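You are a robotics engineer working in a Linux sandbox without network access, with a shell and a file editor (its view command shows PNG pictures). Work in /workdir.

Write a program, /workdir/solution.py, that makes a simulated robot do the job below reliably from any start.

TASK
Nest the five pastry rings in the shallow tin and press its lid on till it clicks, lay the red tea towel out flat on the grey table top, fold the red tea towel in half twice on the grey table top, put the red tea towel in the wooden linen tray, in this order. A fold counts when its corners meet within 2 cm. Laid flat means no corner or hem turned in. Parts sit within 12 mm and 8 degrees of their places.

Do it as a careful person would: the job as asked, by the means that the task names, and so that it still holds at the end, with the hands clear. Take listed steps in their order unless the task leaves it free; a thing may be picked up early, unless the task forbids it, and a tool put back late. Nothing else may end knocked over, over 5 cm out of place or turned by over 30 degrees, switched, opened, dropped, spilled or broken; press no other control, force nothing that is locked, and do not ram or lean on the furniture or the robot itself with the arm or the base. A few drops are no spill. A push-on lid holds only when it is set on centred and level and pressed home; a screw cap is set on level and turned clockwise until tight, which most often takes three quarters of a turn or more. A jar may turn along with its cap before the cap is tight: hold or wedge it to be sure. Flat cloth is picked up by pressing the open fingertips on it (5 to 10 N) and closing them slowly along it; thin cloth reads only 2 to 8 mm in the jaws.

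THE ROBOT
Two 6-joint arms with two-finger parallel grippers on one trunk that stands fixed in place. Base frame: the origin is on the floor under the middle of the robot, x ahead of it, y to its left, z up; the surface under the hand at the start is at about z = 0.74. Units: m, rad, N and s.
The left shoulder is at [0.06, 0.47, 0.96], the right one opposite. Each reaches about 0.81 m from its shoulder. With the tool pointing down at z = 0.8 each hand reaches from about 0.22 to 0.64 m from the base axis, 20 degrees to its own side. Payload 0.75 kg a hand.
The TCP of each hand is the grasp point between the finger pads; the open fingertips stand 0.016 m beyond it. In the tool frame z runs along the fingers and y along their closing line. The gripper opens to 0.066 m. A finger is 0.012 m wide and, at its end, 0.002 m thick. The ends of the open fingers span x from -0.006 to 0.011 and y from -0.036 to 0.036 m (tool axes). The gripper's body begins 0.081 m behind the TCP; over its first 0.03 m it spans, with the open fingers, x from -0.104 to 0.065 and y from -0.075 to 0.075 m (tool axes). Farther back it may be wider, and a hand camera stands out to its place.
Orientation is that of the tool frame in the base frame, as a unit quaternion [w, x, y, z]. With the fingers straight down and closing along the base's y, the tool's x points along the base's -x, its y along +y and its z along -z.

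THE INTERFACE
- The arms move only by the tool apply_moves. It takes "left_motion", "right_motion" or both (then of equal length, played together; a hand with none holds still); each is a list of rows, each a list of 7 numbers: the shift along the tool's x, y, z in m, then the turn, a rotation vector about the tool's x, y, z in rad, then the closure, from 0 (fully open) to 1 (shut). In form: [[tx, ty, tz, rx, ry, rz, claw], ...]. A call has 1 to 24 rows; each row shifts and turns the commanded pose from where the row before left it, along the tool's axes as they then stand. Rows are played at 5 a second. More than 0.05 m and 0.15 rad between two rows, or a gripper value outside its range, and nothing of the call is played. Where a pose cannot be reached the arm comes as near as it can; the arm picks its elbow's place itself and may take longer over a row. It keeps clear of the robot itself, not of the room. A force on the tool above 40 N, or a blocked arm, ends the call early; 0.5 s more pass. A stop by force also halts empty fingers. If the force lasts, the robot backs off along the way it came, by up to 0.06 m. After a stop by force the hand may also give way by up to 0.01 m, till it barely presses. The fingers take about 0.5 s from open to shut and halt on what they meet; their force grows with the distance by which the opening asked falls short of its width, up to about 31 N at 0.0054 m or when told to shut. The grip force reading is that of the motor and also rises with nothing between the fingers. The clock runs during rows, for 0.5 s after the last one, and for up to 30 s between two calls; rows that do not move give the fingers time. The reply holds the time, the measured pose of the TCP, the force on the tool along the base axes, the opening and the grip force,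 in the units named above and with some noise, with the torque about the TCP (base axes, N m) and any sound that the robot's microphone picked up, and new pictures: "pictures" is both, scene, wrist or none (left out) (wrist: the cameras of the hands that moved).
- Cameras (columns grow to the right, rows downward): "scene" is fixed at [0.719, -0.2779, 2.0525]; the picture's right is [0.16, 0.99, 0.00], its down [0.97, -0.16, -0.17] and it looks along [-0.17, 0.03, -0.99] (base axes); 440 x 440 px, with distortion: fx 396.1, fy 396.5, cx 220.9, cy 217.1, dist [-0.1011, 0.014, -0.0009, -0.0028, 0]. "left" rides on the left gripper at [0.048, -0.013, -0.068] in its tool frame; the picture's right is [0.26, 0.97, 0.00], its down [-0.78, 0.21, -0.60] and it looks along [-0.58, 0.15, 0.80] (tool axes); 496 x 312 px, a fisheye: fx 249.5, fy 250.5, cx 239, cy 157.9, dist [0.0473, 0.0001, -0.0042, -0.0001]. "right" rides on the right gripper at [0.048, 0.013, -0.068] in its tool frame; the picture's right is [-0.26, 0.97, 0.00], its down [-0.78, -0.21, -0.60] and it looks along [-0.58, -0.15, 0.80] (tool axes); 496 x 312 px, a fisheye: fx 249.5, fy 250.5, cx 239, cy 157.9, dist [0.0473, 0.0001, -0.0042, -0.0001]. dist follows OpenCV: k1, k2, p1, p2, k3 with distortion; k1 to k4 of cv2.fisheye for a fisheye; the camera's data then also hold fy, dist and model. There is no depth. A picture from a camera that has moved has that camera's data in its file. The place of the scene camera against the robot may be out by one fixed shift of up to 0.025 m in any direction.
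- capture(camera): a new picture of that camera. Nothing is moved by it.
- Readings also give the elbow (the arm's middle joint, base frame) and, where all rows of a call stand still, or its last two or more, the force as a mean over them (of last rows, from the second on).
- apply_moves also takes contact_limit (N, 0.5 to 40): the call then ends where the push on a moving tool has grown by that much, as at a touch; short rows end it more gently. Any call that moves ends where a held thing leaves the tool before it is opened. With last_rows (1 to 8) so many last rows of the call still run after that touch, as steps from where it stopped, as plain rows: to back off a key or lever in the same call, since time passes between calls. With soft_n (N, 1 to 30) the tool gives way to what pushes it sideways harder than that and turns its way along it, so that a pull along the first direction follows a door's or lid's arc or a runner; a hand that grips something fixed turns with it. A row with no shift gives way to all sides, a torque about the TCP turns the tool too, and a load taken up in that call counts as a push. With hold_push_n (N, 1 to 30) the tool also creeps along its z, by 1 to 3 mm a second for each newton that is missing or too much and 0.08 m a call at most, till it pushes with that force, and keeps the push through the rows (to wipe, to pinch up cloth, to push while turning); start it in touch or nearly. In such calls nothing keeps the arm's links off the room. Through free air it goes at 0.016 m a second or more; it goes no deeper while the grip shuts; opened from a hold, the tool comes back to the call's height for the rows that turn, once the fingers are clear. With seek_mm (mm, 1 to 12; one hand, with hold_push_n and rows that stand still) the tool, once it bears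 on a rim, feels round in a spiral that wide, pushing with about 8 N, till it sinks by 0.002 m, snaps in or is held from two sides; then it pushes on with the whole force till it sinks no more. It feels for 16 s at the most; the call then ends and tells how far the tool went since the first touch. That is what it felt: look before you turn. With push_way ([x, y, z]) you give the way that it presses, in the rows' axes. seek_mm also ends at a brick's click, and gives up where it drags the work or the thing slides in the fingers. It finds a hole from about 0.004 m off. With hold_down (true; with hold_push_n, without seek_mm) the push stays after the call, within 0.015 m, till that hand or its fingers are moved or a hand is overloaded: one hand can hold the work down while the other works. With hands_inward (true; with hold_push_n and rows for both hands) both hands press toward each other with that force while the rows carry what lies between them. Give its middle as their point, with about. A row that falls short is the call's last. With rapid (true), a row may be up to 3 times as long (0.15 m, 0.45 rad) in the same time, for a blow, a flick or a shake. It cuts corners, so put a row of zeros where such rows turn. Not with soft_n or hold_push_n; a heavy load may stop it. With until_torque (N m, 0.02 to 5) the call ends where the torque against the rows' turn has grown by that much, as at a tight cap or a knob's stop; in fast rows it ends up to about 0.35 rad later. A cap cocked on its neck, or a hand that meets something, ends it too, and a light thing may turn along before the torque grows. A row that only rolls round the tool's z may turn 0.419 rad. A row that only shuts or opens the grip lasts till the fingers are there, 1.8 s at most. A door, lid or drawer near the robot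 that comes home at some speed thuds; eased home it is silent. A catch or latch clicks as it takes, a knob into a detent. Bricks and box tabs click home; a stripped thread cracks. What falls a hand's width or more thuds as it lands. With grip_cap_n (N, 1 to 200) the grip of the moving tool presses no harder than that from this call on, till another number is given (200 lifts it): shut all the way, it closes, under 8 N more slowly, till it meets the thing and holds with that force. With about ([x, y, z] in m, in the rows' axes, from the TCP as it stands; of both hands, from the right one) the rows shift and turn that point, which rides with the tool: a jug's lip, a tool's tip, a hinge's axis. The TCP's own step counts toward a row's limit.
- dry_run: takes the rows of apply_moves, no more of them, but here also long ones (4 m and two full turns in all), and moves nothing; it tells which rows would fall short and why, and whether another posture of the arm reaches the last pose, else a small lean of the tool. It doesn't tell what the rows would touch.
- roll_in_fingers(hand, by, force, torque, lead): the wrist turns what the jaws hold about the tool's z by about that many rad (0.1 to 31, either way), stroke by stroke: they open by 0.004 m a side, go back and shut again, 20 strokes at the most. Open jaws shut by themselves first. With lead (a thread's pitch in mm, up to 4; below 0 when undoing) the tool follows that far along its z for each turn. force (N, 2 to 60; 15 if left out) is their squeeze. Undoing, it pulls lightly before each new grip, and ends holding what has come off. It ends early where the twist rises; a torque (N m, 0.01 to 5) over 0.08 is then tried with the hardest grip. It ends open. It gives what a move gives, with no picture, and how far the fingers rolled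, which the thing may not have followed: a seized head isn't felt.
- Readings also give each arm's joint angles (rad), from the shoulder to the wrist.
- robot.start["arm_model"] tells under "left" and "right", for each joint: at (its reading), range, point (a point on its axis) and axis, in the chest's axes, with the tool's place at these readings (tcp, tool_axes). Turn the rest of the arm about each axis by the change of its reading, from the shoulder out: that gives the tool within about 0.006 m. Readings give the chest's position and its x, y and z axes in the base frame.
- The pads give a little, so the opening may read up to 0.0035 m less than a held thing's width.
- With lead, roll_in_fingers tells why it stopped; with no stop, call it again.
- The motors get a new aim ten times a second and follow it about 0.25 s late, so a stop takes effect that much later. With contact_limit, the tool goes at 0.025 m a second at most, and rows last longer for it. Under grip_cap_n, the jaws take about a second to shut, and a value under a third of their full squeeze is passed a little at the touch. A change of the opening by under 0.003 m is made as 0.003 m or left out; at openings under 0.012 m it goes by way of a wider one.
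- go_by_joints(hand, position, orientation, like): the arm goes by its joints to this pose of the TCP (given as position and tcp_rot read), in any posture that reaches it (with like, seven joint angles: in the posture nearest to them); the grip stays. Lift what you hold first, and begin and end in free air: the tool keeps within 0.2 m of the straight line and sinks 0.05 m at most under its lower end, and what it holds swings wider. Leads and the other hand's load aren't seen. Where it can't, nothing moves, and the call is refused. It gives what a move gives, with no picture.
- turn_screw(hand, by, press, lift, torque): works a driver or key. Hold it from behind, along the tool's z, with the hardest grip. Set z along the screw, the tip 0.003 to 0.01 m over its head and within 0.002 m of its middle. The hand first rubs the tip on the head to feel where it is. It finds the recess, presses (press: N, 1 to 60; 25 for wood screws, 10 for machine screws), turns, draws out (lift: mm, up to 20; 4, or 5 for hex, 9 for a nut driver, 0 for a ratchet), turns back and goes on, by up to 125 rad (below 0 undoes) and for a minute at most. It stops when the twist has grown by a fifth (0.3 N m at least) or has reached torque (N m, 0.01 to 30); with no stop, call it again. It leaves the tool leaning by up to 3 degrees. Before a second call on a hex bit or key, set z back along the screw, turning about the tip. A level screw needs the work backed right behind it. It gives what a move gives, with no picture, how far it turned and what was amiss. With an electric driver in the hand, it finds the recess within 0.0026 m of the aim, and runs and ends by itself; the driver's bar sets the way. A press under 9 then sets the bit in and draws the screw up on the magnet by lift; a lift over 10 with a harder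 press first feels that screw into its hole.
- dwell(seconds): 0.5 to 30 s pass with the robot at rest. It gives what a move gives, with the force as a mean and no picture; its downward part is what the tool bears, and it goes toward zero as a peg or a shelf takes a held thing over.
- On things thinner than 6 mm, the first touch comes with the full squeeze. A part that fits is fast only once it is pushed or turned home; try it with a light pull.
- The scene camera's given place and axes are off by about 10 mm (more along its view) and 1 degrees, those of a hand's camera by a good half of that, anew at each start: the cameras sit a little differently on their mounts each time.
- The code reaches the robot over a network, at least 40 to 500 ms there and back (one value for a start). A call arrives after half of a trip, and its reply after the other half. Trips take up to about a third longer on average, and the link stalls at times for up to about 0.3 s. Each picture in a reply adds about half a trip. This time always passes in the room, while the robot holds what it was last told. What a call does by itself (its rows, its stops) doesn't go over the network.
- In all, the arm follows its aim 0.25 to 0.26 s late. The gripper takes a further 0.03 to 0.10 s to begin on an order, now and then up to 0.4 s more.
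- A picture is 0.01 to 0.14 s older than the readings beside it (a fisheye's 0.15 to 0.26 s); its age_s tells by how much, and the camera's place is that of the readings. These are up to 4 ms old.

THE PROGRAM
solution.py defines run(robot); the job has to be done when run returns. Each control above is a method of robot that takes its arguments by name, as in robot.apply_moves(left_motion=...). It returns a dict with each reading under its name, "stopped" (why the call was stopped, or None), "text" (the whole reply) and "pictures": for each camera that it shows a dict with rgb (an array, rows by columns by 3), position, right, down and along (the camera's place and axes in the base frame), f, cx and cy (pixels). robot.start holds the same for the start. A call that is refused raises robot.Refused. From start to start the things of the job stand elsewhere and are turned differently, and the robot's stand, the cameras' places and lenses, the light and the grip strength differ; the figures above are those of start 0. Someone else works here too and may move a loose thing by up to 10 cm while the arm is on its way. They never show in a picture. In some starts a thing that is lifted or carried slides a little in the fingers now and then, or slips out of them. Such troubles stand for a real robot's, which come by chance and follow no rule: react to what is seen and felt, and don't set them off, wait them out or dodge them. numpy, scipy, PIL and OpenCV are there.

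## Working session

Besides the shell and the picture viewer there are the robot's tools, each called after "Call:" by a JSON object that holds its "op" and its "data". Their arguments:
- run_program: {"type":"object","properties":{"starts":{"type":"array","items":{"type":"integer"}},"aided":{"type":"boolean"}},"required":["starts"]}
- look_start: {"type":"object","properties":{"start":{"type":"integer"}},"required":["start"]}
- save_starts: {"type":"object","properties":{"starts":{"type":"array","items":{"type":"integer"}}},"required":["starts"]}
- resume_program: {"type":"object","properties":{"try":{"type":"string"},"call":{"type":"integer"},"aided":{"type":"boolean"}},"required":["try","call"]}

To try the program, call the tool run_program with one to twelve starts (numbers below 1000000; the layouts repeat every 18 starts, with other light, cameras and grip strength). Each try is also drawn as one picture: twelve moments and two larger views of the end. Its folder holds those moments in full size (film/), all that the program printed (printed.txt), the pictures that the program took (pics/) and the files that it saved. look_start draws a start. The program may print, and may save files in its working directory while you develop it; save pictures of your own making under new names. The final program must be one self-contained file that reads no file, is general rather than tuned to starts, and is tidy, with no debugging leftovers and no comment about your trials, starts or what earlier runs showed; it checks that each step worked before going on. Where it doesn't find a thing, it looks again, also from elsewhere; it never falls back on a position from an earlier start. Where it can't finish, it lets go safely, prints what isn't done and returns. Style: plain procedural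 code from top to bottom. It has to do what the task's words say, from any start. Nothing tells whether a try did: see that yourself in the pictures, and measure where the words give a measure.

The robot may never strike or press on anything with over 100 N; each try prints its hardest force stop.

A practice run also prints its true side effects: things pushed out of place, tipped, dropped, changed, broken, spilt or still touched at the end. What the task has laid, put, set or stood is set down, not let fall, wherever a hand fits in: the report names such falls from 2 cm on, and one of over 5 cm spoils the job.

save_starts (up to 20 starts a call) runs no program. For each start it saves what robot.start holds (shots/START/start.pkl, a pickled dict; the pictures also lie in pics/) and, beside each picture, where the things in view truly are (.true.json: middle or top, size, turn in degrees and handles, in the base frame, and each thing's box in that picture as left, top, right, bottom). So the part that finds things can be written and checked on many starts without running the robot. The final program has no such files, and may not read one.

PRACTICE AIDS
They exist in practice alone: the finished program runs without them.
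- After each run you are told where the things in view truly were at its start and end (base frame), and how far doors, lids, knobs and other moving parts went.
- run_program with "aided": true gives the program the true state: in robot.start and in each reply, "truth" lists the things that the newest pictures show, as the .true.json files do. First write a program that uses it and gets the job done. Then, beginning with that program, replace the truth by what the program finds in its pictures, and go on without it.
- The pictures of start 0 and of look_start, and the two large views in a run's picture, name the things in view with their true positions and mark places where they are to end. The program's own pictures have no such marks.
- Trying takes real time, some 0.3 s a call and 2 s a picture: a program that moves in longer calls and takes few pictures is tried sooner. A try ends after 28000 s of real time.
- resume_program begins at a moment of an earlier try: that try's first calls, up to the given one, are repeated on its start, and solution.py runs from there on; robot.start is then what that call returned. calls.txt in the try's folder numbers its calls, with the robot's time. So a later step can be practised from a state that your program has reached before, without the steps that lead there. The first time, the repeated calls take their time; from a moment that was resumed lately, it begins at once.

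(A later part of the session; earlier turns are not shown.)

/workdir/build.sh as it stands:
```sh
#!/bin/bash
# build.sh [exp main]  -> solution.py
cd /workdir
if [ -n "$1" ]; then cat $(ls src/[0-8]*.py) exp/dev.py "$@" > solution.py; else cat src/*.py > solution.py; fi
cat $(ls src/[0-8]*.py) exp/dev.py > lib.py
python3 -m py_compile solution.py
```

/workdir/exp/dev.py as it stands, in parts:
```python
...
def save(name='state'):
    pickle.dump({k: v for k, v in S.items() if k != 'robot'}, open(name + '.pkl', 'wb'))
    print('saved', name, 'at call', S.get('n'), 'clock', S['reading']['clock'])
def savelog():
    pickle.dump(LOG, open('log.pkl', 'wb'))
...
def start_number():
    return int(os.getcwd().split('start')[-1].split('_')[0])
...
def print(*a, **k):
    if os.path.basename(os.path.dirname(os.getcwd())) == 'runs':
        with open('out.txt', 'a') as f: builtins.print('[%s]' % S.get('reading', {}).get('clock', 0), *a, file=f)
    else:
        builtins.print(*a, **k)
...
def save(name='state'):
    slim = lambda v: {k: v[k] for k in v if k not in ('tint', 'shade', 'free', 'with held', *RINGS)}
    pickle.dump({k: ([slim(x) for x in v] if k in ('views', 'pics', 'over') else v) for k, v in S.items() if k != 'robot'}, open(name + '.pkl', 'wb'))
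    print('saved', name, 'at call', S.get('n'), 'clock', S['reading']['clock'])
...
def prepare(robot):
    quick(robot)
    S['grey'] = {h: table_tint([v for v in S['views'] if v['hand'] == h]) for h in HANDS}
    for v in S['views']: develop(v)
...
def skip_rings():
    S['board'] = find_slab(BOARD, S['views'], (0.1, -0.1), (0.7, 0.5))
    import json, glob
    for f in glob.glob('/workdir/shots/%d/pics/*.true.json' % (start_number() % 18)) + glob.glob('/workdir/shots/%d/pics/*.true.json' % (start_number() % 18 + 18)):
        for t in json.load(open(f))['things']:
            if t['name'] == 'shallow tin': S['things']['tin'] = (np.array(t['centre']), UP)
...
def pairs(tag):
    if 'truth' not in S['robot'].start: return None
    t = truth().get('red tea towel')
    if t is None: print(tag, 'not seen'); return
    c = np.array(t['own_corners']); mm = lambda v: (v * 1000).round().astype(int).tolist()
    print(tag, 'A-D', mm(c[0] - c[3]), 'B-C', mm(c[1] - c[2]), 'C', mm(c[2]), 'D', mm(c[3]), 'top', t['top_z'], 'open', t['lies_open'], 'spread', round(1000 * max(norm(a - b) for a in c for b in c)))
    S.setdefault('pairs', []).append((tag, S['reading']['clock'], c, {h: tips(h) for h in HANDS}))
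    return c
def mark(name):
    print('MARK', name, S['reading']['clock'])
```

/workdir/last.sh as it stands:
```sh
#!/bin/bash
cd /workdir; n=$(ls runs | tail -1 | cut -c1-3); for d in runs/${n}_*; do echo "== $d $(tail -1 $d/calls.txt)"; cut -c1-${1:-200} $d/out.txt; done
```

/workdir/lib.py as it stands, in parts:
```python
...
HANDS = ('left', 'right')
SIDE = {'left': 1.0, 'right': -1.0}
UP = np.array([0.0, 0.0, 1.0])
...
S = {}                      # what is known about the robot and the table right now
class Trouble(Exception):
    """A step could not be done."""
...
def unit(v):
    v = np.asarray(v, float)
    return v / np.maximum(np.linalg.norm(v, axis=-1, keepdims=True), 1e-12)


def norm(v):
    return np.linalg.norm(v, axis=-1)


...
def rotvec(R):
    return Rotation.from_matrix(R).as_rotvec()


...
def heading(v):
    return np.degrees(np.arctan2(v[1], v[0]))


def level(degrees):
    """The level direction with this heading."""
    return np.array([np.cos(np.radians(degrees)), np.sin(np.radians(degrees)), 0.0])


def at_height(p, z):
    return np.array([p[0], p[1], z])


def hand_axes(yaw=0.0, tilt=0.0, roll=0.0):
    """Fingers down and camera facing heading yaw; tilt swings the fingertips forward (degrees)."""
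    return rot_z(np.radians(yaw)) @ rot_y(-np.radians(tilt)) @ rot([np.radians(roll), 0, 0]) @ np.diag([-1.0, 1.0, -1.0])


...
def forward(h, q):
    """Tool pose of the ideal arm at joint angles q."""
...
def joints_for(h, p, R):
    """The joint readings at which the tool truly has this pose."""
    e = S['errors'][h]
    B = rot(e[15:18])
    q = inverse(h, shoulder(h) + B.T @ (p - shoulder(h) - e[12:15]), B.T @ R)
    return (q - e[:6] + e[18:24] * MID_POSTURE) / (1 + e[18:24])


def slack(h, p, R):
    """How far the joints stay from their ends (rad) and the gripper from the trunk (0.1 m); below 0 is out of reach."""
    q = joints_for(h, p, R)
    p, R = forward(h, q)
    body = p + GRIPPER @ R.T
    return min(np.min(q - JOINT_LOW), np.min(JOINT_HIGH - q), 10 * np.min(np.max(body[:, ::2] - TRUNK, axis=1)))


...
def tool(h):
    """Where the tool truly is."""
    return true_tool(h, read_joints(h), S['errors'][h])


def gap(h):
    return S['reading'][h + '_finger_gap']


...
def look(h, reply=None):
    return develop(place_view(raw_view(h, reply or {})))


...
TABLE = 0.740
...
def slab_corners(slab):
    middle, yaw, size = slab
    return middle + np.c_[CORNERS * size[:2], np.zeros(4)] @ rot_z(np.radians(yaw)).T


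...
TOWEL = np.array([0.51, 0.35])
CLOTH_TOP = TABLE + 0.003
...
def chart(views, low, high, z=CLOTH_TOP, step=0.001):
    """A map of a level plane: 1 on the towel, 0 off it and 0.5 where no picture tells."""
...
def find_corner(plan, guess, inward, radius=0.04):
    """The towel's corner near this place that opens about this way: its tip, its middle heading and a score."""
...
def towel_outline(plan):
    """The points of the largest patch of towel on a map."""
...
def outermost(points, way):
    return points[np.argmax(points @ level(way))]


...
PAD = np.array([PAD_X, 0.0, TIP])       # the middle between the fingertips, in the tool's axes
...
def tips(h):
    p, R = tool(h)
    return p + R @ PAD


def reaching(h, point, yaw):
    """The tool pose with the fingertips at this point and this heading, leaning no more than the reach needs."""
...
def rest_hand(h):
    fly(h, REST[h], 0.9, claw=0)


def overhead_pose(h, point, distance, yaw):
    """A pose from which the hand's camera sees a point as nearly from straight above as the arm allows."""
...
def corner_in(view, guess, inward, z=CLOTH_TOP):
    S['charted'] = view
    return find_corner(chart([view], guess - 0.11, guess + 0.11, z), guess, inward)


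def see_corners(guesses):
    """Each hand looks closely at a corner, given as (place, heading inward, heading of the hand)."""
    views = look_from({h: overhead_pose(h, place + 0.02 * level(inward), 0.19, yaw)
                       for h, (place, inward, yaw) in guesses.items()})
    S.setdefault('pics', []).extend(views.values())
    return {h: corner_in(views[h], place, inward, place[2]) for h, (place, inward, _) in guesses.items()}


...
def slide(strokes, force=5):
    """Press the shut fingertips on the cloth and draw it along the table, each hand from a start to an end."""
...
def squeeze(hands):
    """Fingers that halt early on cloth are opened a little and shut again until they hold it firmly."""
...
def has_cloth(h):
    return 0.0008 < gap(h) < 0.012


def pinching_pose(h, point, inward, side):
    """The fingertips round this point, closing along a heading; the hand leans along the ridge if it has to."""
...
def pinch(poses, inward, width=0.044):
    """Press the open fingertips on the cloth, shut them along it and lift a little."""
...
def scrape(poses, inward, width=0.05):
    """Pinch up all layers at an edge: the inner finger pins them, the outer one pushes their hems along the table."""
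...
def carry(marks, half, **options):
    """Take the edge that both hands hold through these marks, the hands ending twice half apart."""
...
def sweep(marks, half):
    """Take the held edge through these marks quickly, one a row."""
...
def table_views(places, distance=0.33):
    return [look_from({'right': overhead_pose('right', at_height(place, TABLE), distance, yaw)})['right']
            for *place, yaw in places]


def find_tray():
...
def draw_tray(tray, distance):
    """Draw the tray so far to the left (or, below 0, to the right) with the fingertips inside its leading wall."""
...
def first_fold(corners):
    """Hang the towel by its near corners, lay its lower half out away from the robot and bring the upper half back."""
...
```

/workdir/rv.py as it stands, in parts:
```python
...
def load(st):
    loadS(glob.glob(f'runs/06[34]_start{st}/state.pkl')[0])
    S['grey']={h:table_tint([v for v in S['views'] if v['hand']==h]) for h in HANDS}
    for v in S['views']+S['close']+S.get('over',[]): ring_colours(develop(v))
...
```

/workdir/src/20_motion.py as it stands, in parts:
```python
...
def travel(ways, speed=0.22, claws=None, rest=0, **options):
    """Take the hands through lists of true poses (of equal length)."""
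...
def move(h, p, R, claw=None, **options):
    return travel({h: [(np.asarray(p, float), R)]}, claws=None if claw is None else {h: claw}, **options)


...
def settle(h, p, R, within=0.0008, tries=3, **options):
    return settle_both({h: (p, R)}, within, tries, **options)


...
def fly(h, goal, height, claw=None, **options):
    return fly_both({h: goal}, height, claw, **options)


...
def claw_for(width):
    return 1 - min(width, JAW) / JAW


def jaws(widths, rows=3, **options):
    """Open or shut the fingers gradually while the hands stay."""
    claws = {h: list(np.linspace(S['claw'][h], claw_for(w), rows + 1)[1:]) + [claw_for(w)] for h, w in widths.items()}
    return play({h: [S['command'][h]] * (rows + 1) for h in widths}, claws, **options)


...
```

```bash
cd /workdir && python3 t31.py; python3 - <<'E'
import json,glob
for st in (0,1,5):
    seen={}
    for f in glob.glob('shots/%d/pics/*.true.json'%st)+glob.glob('shots/%d/pics/*.true.json'%(st+18)):
        for t in json.load(open(f))['things']: seen[t['name']]=t
    for n,t in seen.items():
        if 'ring' not in n: print(st,n,{k:v for k,v in t.items() if k not in('box','name','corners','own_corners')})
E
```

```text
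0 edge 0.158 board 0.005 yaw -85 tin 0.029 coaster 0.078 tray -0.332 [0.399, -0.49] -100.0 slot 0.337 best [0.342 5.   ] straight+4cm 0.405 table right -0.7629999999999999 [0.26, 0.34, 0.035]
1 edge 0.208 board 0.092 yaw -90 tin 0.107 coaster 0.130 tray -0.279 [0.438, -0.451] -74.0 slot 0.371 best [0.375 8.   ] straight+4cm 0.453 table right -0.713 [0.26, 0.34, 0.035]
2 edge 0.158 board 0.034 yaw -91 tin 0.108 coaster 0.070 tray -0.315 [0.385, -0.451] -92.0 slot 0.349 best [ 0.353 -1.   ] straight+4cm 0.395 table right -0.7629999999999999 [0.26, 0.34, 0.035]
3 edge 0.158 board 0.042 yaw -90 tin 0.057 coaster 0.077 tray -0.255 [0.4, -0.418] -78.0 slot 0.297 best [ 0.307 12.   ] straight+4cm 0.370 table right -0.7629999999999999 [0.26, 0.34, 0.035]
4 edge 0.208 board 0.074 yaw -87 tin 0.096 coaster 0.095 tray -0.307 [0.463, -0.459] -82.0 slot 0.381 best [0.401 4.   ] straight+4cm 0.443 table right -0.713 [0.26, 0.34, 0.035]
5 edge 0.208 board 0.144 yaw -92 tin 0.131 coaster 0.129 tray -0.185 [0.438, -0.357] -74.0 slot 0.315 best [0.315 0.   ] straight+4cm 0.396 table right -0.6629999999999999 [0.26, 0.34, 0.035]
6 edge 0.208 board 0.083 yaw -88 tin 0.076 coaster 0.089 tray -0.300 [0.451, -0.472] -106.0 slot 0.376 best [ 0.377 -3.   ] straight+4cm 0.458 table right -0.713 [0.26, 0.34, 0.035]
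7 edge 0.208 board 0.092 yaw -90 tin 0.059 coaster 0.113 tray -0.320 [0.422, -0.475] -81.0 slot 0.379 best [0.4 9. ] straight+4cm 0.444 table right -0.713 [0.26, 0.34, 0.035]
8 edge 0.208 board 0.124 yaw -88 tin 0.144 coaster 0.127 tray -0.251 [0.421, -0.427] -108.0 slot 0.375 best [0.375 0.   ] straight+4cm 0.461 table right -0.6629999999999999 [0.26, 0.34, 0.035]
9 edge 0.208 board 0.092 yaw -90 tin 0.050 coaster 0.139 tray -0.367 [0.411, -0.522] -81.0 slot 0.417 best [0.441 9.   ] straight+4cm 0.482 table right -0.713 [0.26, 0.34, 0.035]
10 edge 0.208 board 0.083 yaw -92 tin 0.048 coaster 0.136 tray -0.240 [0.455, -0.428] -114.0 slot 0.288 best [0.293 9.   ] straight+4cm 0.386 table right -0.713 [0.26, 0.34, 0.035]
11 edge 0.208 board 0.065 yaw -92 tin 0.065 coaster 0.120 tray -0.343 [0.441, -0.479] -88.0 slot 0.408 best [0.412 2.   ] straight+4cm 0.454 table right -0.713 [0.26, 0.34, 0.035]
12 edge 0.208 board 0.070 yaw -94 tin 0.074 coaster 0.108 tray -0.324 [0.425, -0.471] -84.0 slot 0.394 best [0.402 6.   ] straight+4cm 0.451 table right -0.713 [0.26, 0.34, 0.035]
13 edge 0.208 board 0.092 yaw -90 tin 0.107 coaster 0.122 tray -0.271 [0.452, -0.434] -78.0 slot 0.363 best [ 0.372 12.   ] straight+4cm 0.436 table right -0.713 [0.26, 0.34, 0.035]
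14 edge 0.208 board 0.081 yaw -91 tin 0.098 coaster 0.139 tray -0.205 [0.414, -0.355] -97.0 slot 0.286 best [ 0.29 -1.  ] straight+4cm 0.346 table right -0.713 [0.26, 0.34, 0.035]
15 edge 0.208 board 0.092 yaw -90 tin 0.066 coaster 0.162 tray -0.250 [0.446, -0.436] -113.0 slot 0.316 best [ 0.327 -7.   ] straight+4cm 0.412 table right -0.713 [0.26, 0.34, 0.035]
16 edge 0.208 board 0.062 yaw -95 tin 0.079 coaster 0.107 tray -0.224 [0.458, -0.398] -73.0 slot 0.286 best [ 0.298 12.   ] straight+4cm 0.370 table right -0.713 [0.26, 0.34, 0.035]
17 edge 0.208 board 0.092 yaw -90 tin 0.080 coaster 0.117 tray -0.232 [0.403, -0.376] -85.0 slot 0.312 best [0.327 5.   ] straight+4cm 0.366 table right -0.713 [0.26, 0.34, 0.035]
0 shallow tin {'centre': [0.339, 0.064, 0.759], 'size': [0.07, 0.07, 0.014], 'yaw': 12.0, 'tilt': 0, 'foot_top_z': [0.752, 0.765]}
0 deep tin lid {'centre': [0.594, 0.084, 0.772], 'size': [0.068, 0.068, 0.054], 'yaw': 84.0, 'tilt': 8, 'foot_top_z': [0.738, 0.805]}
0 red tea towel {'centre': [0.387, -0.171, 0.757], 'top_z': 0.796, 'lies_open': 0.25}
0 grey table top {'top': [0.548, -0.173, 0.74], 'size': [1.18, 0.78], 'yaw': -90.0}
0 linen tray {'top': [0.399, -0.49, 0.746], 'size': [0.248, 0.328], 'yaw': -100.0}
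0 pastry board {'centre': [0.311, 0.111, 0.746], 'size': [0.19, 0.27, 0.012], 'yaw': -85.0, 'tilt': 0, 'foot_top_z': [0.74, 0.752]}
0 wooden linen tray {'centre': [0.399, -0.49, 0.757], 'size': [0.26, 0.34, 0.035], 'yaw': -100.0, 'tilt': 0, 'foot_top_z': [0.74, 0.775]}
0 wooden coaster {'centre': [0.548, 0.128, 0.744], 'size': [0.09, 0.09, 0.008], 'yaw': -83.0, 'tilt': 0, 'foot_top_z': [0.74, 0.748]}
1 shallow tin {'centre': [0.378, 0.142, 0.759], 'size': [0.07, 0.07, 0.014], 'yaw': -90.0, 'tilt': 0, 'foot_top_z': [0.752, 0.765]}
1 deep tin lid {'centre': [0.641, 0.168, 0.773], 'size': [0.068, 0.068, 0.054], 'yaw': 69.0, 'tilt': 11, 'foot_top_z': [0.738, 0.809]}
1 red tea towel {'centre': [0.437, -0.121, 0.757], 'top_z': 0.796, 'lies_open': 0.25}
1 grey table top {'top': [0.598, -0.123, 0.74], 'size': [1.18, 0.78], 'yaw': -90.0}
1 linen tray {'top': [0.438, -0.451, 0.746], 'size': [0.248, 0.328], 'yaw': -74.0}
1 pastry board {'centre': [0.378, 0.187, 0.746], 'size': [0.19, 0.27, 0.012], 'yaw': -90.0, 'tilt': 0, 'foot_top_z': [0.74, 0.752]}
1 wooden linen tray {'centre': [0.438, -0.451, 0.757], 'size': [0.26, 0.34, 0.035], 'yaw': -74.0, 'tilt': 0, 'foot_top_z': [0.74, 0.775]}
1 wooden coaster {'centre': [0.584, 0.177, 0.744], 'size': [0.09, 0.09, 0.008], 'yaw': -87.0, 'tilt': 0, 'foot_top_z': [0.74, 0.748]}
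5 shallow tin {'centre': [0.338, 0.166, 0.759], 'size': [0.07, 0.07, 0.014], 'yaw': -108.0, 'tilt': 0, 'foot_top_z': [0.752, 0.765]}
5 deep tin lid {'centre': [0.625, 0.229, 0.771], 'size': [0.068, 0.068, 0.054], 'yaw': 159.0, 'tilt': 8, 'foot_top_z': [0.739, 0.804]}
5 red tea towel {'centre': [0.437, -0.071, 0.757], 'top_z': 0.796, 'lies_open': 0.25}
5 grey table top {'top': [0.598, -0.073, 0.74], 'size': [1.18, 0.78], 'yaw': -90.0}
5 linen tray {'top': [0.438, -0.357, 0.746], 'size': [0.248, 0.328], 'yaw': -74.0}
5 pastry board {'centre': [0.376, 0.244, 0.746], 'size': [0.19, 0.27, 0.012], 'yaw': -92.0, 'tilt': 0, 'foot_top_z': [0.74, 0.752]}
5 wooden linen tray {'centre': [0.438, -0.357, 0.757], 'size': [0.26, 0.34, 0.035], 'yaw': -74.0, 'tilt': 0, 'foot_top_z': [0.74, 0.775]}
5 wooden coaster {'centre': [0.585, 0.176, 0.744], 'size': [0.09, 0.09, 0.008], 'yaw': -92.0, 'tilt': 0, 'foot_top_z': [0.74, 0.748]}
```

```bash
cd /workdir
cat > exp/e52.py <<'E'
import re
def run(robot):
    prepare(robot)
    z = 0.86
    def pose(p, yaw, tilt): R = hand_axes(yaw, tilt); return (np.array(p) - R @ PAD, R)
    combos = [('left', (45, 0), (90, 0)), ('left', (45, 0), (90, 25)), ('left', (45, 0), (-45, 0)), ('left', (45, 0), (0, 0)), ('left', (45, 0), (0, 20)),
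              ('left', (-135, 0), (90, 20)), ('left', (-135, 0), (-45, 0)), ('left', (-135, 0), (0, 0)), ('left', (-179, 0), (0, 0)), ('left', (-179, 0), (90, 20)), ('left', (45, 20), (90, 20)),
              ('right', (45, 0), (-45, 15)), ('right', (45, 0), (-45, 30)), ('right', (45, 0), (-90, 25)), ('right', (45, 0), (-90, 40)), ('right', (45, 20), (-90, 30))]
    for near, a, b in combos:
        far = 'left' if near == 'right' else 'right'
        try:
            fly(far, pose((0.45, 0.2 * SIDE[far], z + 0.05), *b), 0.9, claw=1)
            fly(near, pose((0.29, -0.04, z), *a), 0.9, claw=1)
            out = []
            for d in np.arange(0.23, 0.10, -0.01):
                p, R = forward(far, joints_for(far, *pose((0.29 + d, -0.03, z), *b)))
                if slack(far, *pose((0.29 + d, -0.03, z), *b)) < -0.02: out.append('-'); continue
                p0, R0 = S['command'][far]
                r = robot.dry_run(**{far + '_motion': [[*map(float, R0.T @ (p - p0)), *map(float, rotvec(R0.T @ R)), 1.0]]})
                out.append('o' if 'every row' in r['text'] else 'X' if 'other arm' in r['text'] else '?')
            print(near, a, b, ' '.join(out))
            fly(near, pose((0.3, 0.22 * SIDE[near], z + 0.05), *a), 0.9, claw=1)
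        except Exception as e: print(near, a, b, repr(e))
E
./build.sh exp/e52.py
```

```text
(no output)
```

Call:
{"op": "run_program", "data": {"starts": [41]}}

```text
start 41: the program ran to its end; ended at 154 s after 207 calls; force stops 0; side effects: none; picture: runs/071_start41/film.png
truly, at the start (base frame, m): shallow tin middle [0.338, 0.166, 0.759], turned -108.0 degrees; purple pastry ring middle [0.456, 0.371, 0.752], turned 179.0 degrees; blue pastry ring middle [0.243, 0.141, 0.761], turned 46.0 degrees; green pastry ring middle [0.257, 0.271, 0.767], turned -37.0 degrees; yellow pastry ring middle [0.371, 0.332, 0.767], turned -79.0 degrees; red pastry ring middle [0.486, 0.227, 0.767], turned -75.0 degrees; deep tin lid middle [0.625, 0.229, 0.771], turned 159.0 degrees; red tea towel middle [0.437, -0.071, 0.757], its own corners [[0.315, 0.003, 0.77], [0.35, -0.191, 0.741], [0.578, -0.159, 0.755], [0.561, -0.004, 0.741]], 25% lying open; grey table top top [0.598, -0.073, 0.74], turned -90.0 degrees; linen tray top [0.438, -0.357, 0.746], turned -74.0 degrees; pastry board middle [0.376, 0.244, 0.746], turned -92.0 degrees; wooden coaster middle [0.585, 0.176, 0.744], turned -92.0 degrees; wooden linen tray middle [0.438, -0.357, 0.757], turned -74.0 degrees; blue washing tub middle [0.618, 0.442, 0.772], turned -90.0 degrees
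truly, at the end (base frame, m): shallow tin middle [0.338, 0.166, 0.759], turned -108.0 degrees; purple pastry ring middle [0.456, 0.371, 0.752], turned 179.0 degrees; blue pastry ring middle [0.243, 0.141, 0.761], turned 46.0 degrees; green pastry ring middle [0.257, 0.271, 0.767], turned -37.0 degrees; yellow pastry ring middle [0.371, 0.332, 0.767], turned -79.0 degrees; red pastry ring middle [0.486, 0.227, 0.767], turned -75.0 degrees; deep tin lid middle [0.625, 0.229, 0.771], turned 159.0 degrees; red tea towel middle [0.437, -0.071, 0.757], its own corners [[0.315, 0.003, 0.77], [0.35, -0.191, 0.741], [0.578, -0.159, 0.755], [0.561, -0.004, 0.741]], 25% lying open; grey table top top [0.598, -0.073, 0.74], turned -90.0 degrees; linen tray top [0.438, -0.357, 0.746], turned -74.0 degrees; pastry board middle [0.376, 0.244, 0.746], turned -92.0 degrees; wooden coaster middle [0.585, 0.176, 0.744], turned -92.0 degrees; wooden linen tray middle [0.438, -0.357, 0.757], turned -74.0 degrees; blue washing tub middle [0.618, 0.442, 0.772], turned -90.0 degrees
```

```bash
cd /workdir && ./last.sh
```

```text
== runs/071_start41 207 153.5 s apply_moves
[6.9] left (45, 0) (90, 0) - - - - - - - o o o o o o
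[14.9] left (45, 0) (90, 25) o o o o o o o o o o o o o
[26.8] left (45, 0) (-45, 0) - - - - - - - o o o o o o
[35.4] left (45, 0) (0, 0) - - - - - - - o o o o o o
[43.2] left (45, 0) (0, 20) o o o o o o o X X X X X X
[58.5] left (-135, 0) (90, 20) o o o o o o o o o o o o o
[70.4] left (-135, 0) (-45, 0) - - - - - - - o o o o o o
[79.1] left (-135, 0) (0, 0) - - - - - - - o o o o o o
[86.2] left (-179, 0) (0, 0) - - - - - - - o o o o o o
[96.2] left (-179, 0) (90, 20) o o o o o o o o o o o o o
[109.8] left (45, 20) (90, 20) o o o o o o o o o o o o o
[120.5] right (45, 0) (-45, 15) - - - - - o o o o o o X X
[127.3] right (45, 0) (-45, 30) o o o o o o o X X X X X X
[135.6] right (45, 0) (-90, 25) - - - o o o o o o o o o o
[142.8] right (45, 0) (-90, 40) o o o o o o o o o o o o o
[150.2] right (45, 20) (-90, 30) - o o o o o o o o o o o o
```

```bash
cd /workdir && cat > exp/e53.py <<'E'
import traceback
def pinch_corners(corners):
    S['facing'] = {'left': 45, 'right': -45}
    depth = {'left': (0.036, 0.042)[start_number() % 2], 'right': 0.029}
    for _ in range(6):
        found = see_corners({h: (corners[h], -45 * SIDE[h], 0) for h in HANDS if not has_cloth(h)})
        corners.update({h: tip for h, (tip, _, _) in found.items()})
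        too_near = {h: tip + 0.05 * level(way) for h, (tip, way, _) in found.items() if tip[0] < 0.218}
        if too_near:
            slide({h: (start, start + [0.24 - corners[h][0], 0, 0]) for h, start in too_near.items()})
            continue
        pinch({h: pinching_pose(h, tip + depth[h] * level(way), way, 90 * SIDE[h]) for h, (tip, way, _) in found.items()},
              {h: level(way) for h, (_, way, _) in found.items()})
        if all(has_cloth(h) for h in HANDS):
            return
    raise Trouble('a corner of the towel could not be pinched up')
def draw_out_corners(corners):
    for h in ('right', 'left'):
        tip, inward, _ = see_corners({h: (corners[h], -45 * SIDE[h], 0)})[h]
        corners[h] = np.array([0.235, S['lane'] + 0.155 * SIDE[h], CLOTH_TOP])
        slide({h: (tip + 0.022 * level(inward), corners[h] + 0.022 * level(inward))})
        if h == 'right':
            move(h, *overhead_pose(h, corners[h], 0.19, 0))
def clear_lane():
    left = min(*slab_corners(S['board'])[:, 1], S['things']['tin'][0][1] - 0.036, 0.11)
    S['lane'] = left - 0.035 - TOWEL[1] / 2
    S['tray home'] = tray = find_tray()
    overlap = slab_corners(tray)[:, 1].max() - (S['lane'] - TOWEL[1] / 2 - 0.02)
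    if overlap > 0:
        draw_tray(tray, -overlap - 0.012)
    S['tray'] = (tray[0] - [0, max(overlap + 0.012, 0) * (overlap > 0), 0], *tray[1:])
def quick_fold():
    _, plan = None, chart(table_views([(0.36, S['lane'], 0)], 0.33), (0.16, S['lane'] - 0.3), (0.7, S['lane'] + 0.26), step=0.002)
    outline = towel_outline(plan)
    corners = {h: outermost(outline, 135 * SIDE[h]) for h in HANDS}
    draw_out_corners(corners)
    return first_fold([corners['left'], corners['right']])
def neaten_truth(rounds=2):
    for _ in range(rounds):
        c = pairs('neaten')
        strokes = {}
        for h, top, bottom in (('left', 0, 3), ('right', 1, 2)):
            miss = at_height(c[bottom] - c[top], 0)
            if norm(miss) > 0.007:
                start = at_height(c[top], CLOTH_TOP + 0.002) + 0.024 * level(-45 * SIDE[h])
                strokes[h] = (start, start + miss + 0.003 * unit(miss))
        if not strokes: return c
        slide(strokes, force=4)
    return pairs('neat')
def hook(h, point):
    R = hand_axes(-90, 42)
    at = lambda dy, z: (at_height(point, TABLE + z) + [0, dy, 0] - R @ PAD, R)
    fly(h, at(0.02, 0.05), 0.81, claw=claw_for(0.032))
    settle(h, *at(0.015, 0.02), within=0.002, tries=2)
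    S['pics'].append(look(h))
    travel({h: [at(0.008, 0.011), at(-0.018, 0.011)]}, speed=0.06)
    S['pics'].append(look(h))
    jaws({h: 0.0}, rows=3)
    squeeze([h])
    print('hooked', gap(h), S['reading'][h + '_grip_force'], tips(h) - point)
    travel({h: [(tool(h)[0] + 0.02 * UP, R)]}, speed=0.08)
def second_fold(below, face):
    width = 0.05
    rest_hand('left')
    tip, way, score = see_corners({'right': (below['left'], -45, 0)})['right']
    near = pinching_pose('right', at_height(tip, CLOTH_TOP) + (width / 2 - 0.005) * level(way), way, 90)
    fly('right', (near[0] + [-0.01, -0.1, 0.06], near[1]), 0.81)
    far, inward, score2 = see_corners({'left': (below['left'] + [0.23, 0, 0.01], -135, -60)})['left']
    print('corners 2', tip, way, score, far, inward, score2)
    S['facing'] = {'left': 0, 'right': 135}
    back = heading(tip - far)
    if face:
        hook('left', far)
        scrape({'right': near}, {'right': level(way)}, width)
    else:
        grip = at_height(far, CLOTH_TOP) + (width / 2 - 0.005) * level(back) + 0.02 * level(back + 90)
        scrape({'left': pinching_pose('left', grip, back, 90), 'right': near}, {'left': level(back), 'right': level(way)}, width)
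    pairs('scraped')
    insets = {'left': [-(tips('left') - far) @ level(back - 90), (tips('left') - far) @ level(back)], 'right': [-(tips('right') - tip) @ level(back - 90), -(tips('right') - tip) @ level(back)]}
    half = norm((tips('left') - tips('right'))[:2]) / 2 + (0.007 if face else 0.002)
    middle, x, y = (tips('left') + tips('right')) / 2, 0.27, S['lane'] + 0.05
    print('half', half, 'insets', insets)
    carry([(middle[0], middle[1] - 0.04, TABLE + 0.15, -90), (middle[0] - 0.01, middle[1] - 0.08, TABLE + 0.39, -85),
           (0.33, y, TABLE + 0.39, 0), (x, y, TABLE + 0.37, 0), (x, y, TABLE + 0.34, 0)], half, rest=14)
    pairs('hang')
    stroke = [(0.02, 0.33), (0.05, 0.315), (0.08, 0.29), (0.12, 0.255), (0.16, 0.215), (0.2, 0.175), (0.24, 0.135),
              (0.26, 0.116), (0.27, 0.11)]
    sweep([(x + ahead, y, TABLE + z, 0) for ahead, z in stroke], half)
    pairs('half laid')
    reply = carry([(x + 0.19, y, TABLE + 0.13, 0), (x + 0.11, y, TABLE + 0.09, 0)], half, speed=0.15, rest=2, pictures='wrist')
    views = {h: look(h, reply) for h in HANDS}; S['pics'] += views.values()
    guess = {'left': y + half + insets['left'][1], 'right': y - half - insets['right'][1]}
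    below = {h: corner_in(views[h], np.array([x + 0.035, guess[h], CLOTH_TOP]), -45 * SIDE[h], CLOTH_TOP + (0.012 if h == 'left' else 0.002)) for h in HANDS}
    c = pairs('near'); print('below', below)
    corner = (c[1] + c[2]) / 2
    goals = {'right': at_height(corner, TABLE + 0.03) + [insets['right'][0], insets['right'][1], 0]}
    goals['left'] = at_height(goals['right'], TABLE + 0.04) + [insets['left'][0] - insets['right'][0] + np.clip(below['left'][0][0] - corner[0], -0.03, 0.03), 2 * half, 0]
    goals = {h: reaching(h, goals[h], S['facing'][h]) for h in HANDS}
    if face:
        R = hand_axes(0, 35); goals['left'] = (goals['left'][0] + goals['left'][1] @ PAD - R @ PAD, R)
    travel({h: [(p + [0.008, 0, 0.025], R), (p, R)] for h, (p, R) in goals.items()}, speed=0.08, rest=1)
    pairs('over')
    jaws({'left': 0.03 if face else 0.05, 'right': 0.05}, rows=3)
    travel({h: [(tool(h)[0] + (np.array([-0.03, 0, 0.01]) if face and h == 'left' else 0.04 * UP), tool(h)[1]), (tool(h)[0] + [-0.03 * (face and h == 'left'), 0, 0.09], tool(h)[1])] for h in HANDS}, speed=0.12)
    return corner, y
def stack(tag):
    c = pairs(tag)
    if c is not None: print('   stack A,B,C,D', ((c - c[1:3].mean(0))[:, :2] * 1000).round().astype(int).tolist())
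    return c
def put_away(corner, variant):
    views = table_views([(corner[0] + 0.07, corner[1] + 0.1, 0)], 0.28); S['pics'] += views; S['charted'] = views
    plan = chart(views, corner - [0.08, 0.08, 0], corner + [0.27, 0.33, 0], z=TABLE + 0.012, step=0.002)
    outline = towel_outline(plan)
    box = [find_corner(plan, outermost(outline, way + 180), way, 0.03)[0] for way in (45, 135, -135, -45)]
    print('box', np.array(box)[:, :2].round(3).tolist())
    tray = find_tray(); S['tray'] = tray
    middle, yaw = at_height(tray[0], TABLE), (tray[1] + 45) % 90 - 45
    h, width = 'right', 0.056
    if variant == 0:
        inward = heading(box[0] + box[3] - box[1] - box[2]); edge = (box[1] + box[2]) / 2
        band = outline[np.abs((outline - edge) @ level(inward + 90)) < 0.01]
        edge = edge + ((band - edge) @ level(inward)).min() * level(inward)
        pose = pinching_pose(h, at_height(edge, CLOTH_TOP) + (width / 2 - 0.005) * level(inward), inward, 90)
        scrape({h: pose}, {h: level(inward)}, width); stack('gripped')
        p = tips(h); turn = yaw - 90
        at = lambda ahead, z: reaching(h, middle + ahead * level(yaw) + z * UP, turn)
        travel({h: [reaching(h, at_height(p, TABLE + 0.2) - [0.04, 0, 0], inward + 90), at(-0.16, 0.2)]}, speed=0.15, rest=4); stack('hang'); S['pics'].append(look(h))
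        travel({h: [at(-0.15, 0.16), at(-0.06, 0.11), at(0.02, 0.06), at(0.045, 0.035)]}, speed=0.12)
    else:
        inward = heading(box[2] + box[3] - box[0] - box[1]); edge = box[0] + (0.5, 0.3)[variant - 1] * (box[1] - box[0])
        band = outline[np.abs((outline - edge) @ level(inward + 90)) < 0.01]
        edge = edge + ((band - edge) @ level(inward)).min() * level(inward)
        pose = pinching_pose(h, at_height(edge, CLOTH_TOP) + (width / 2 - 0.005) * level(inward), inward, -90)
        scrape({h: pose}, {h: level(inward)}, width); stack('gripped')
        p = tips(h); off = (0.0, -0.032)[variant - 1]
        at = lambda ahead, z: reaching(h, middle + ahead * level(yaw - 90) + off * level(yaw) + z * UP, yaw)
        travel({h: [reaching(h, at_height(p, TABLE + 0.06) - [0, 0.01, 0], inward - 90), at(-0.19, 0.065), at(-0.05, 0.06)]}, speed=0.1); stack('on rim'); S['pics'].append(look(h))
        travel({h: [at(0.05, 0.05), at(0.08, 0.04), at(0.07, 0.03)]}, speed=0.1)
    stack('in tray')
    jaws({h: 0.056}, rows=3)
    travel({h: [(tool(h)[0] + 0.08 * UP, tool(h)[1])]}, speed=0.12)
    stack('let go'); S['pics'] += table_views([(*middle[:2], 0)], 0.26)
def run(robot):
    prepare(robot); S['limit'] = 330
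    n = start_number()
    try:
        skip_rings()
        rest_hand('left')
        clear_lane()
        below = quick_fold()
        c = neaten_truth()
        below = {'left': at_height(c[3], CLOTH_TOP), 'right': at_height(c[2], CLOTH_TOP)}
        S['below'] = below; mark('fold1')
        corner, y = second_fold(below, (n // 2) % 2 == 1)
        stack('fold 2'); mark('fold2')
        rest_hand('left')
        put_away(corner, n % 3)
        print('DONE')
    except Exception:
        print(traceback.format_exc()[-600:])
    save(); savelog()
E
./build.sh exp/e53.py; cat > o.sh <<'E'
#!/bin/bash
# o.sh RUN pattern [width]
cd /workdir; for d in runs/$1_*; do echo "== ${d##*start}"; sed 's/np.float64//g; s/array//g' $d/out.txt | grep -E "$2" | cut -c1-${3:-170}; done
E
chmod +x o.sh
```

```text
(no output)
```

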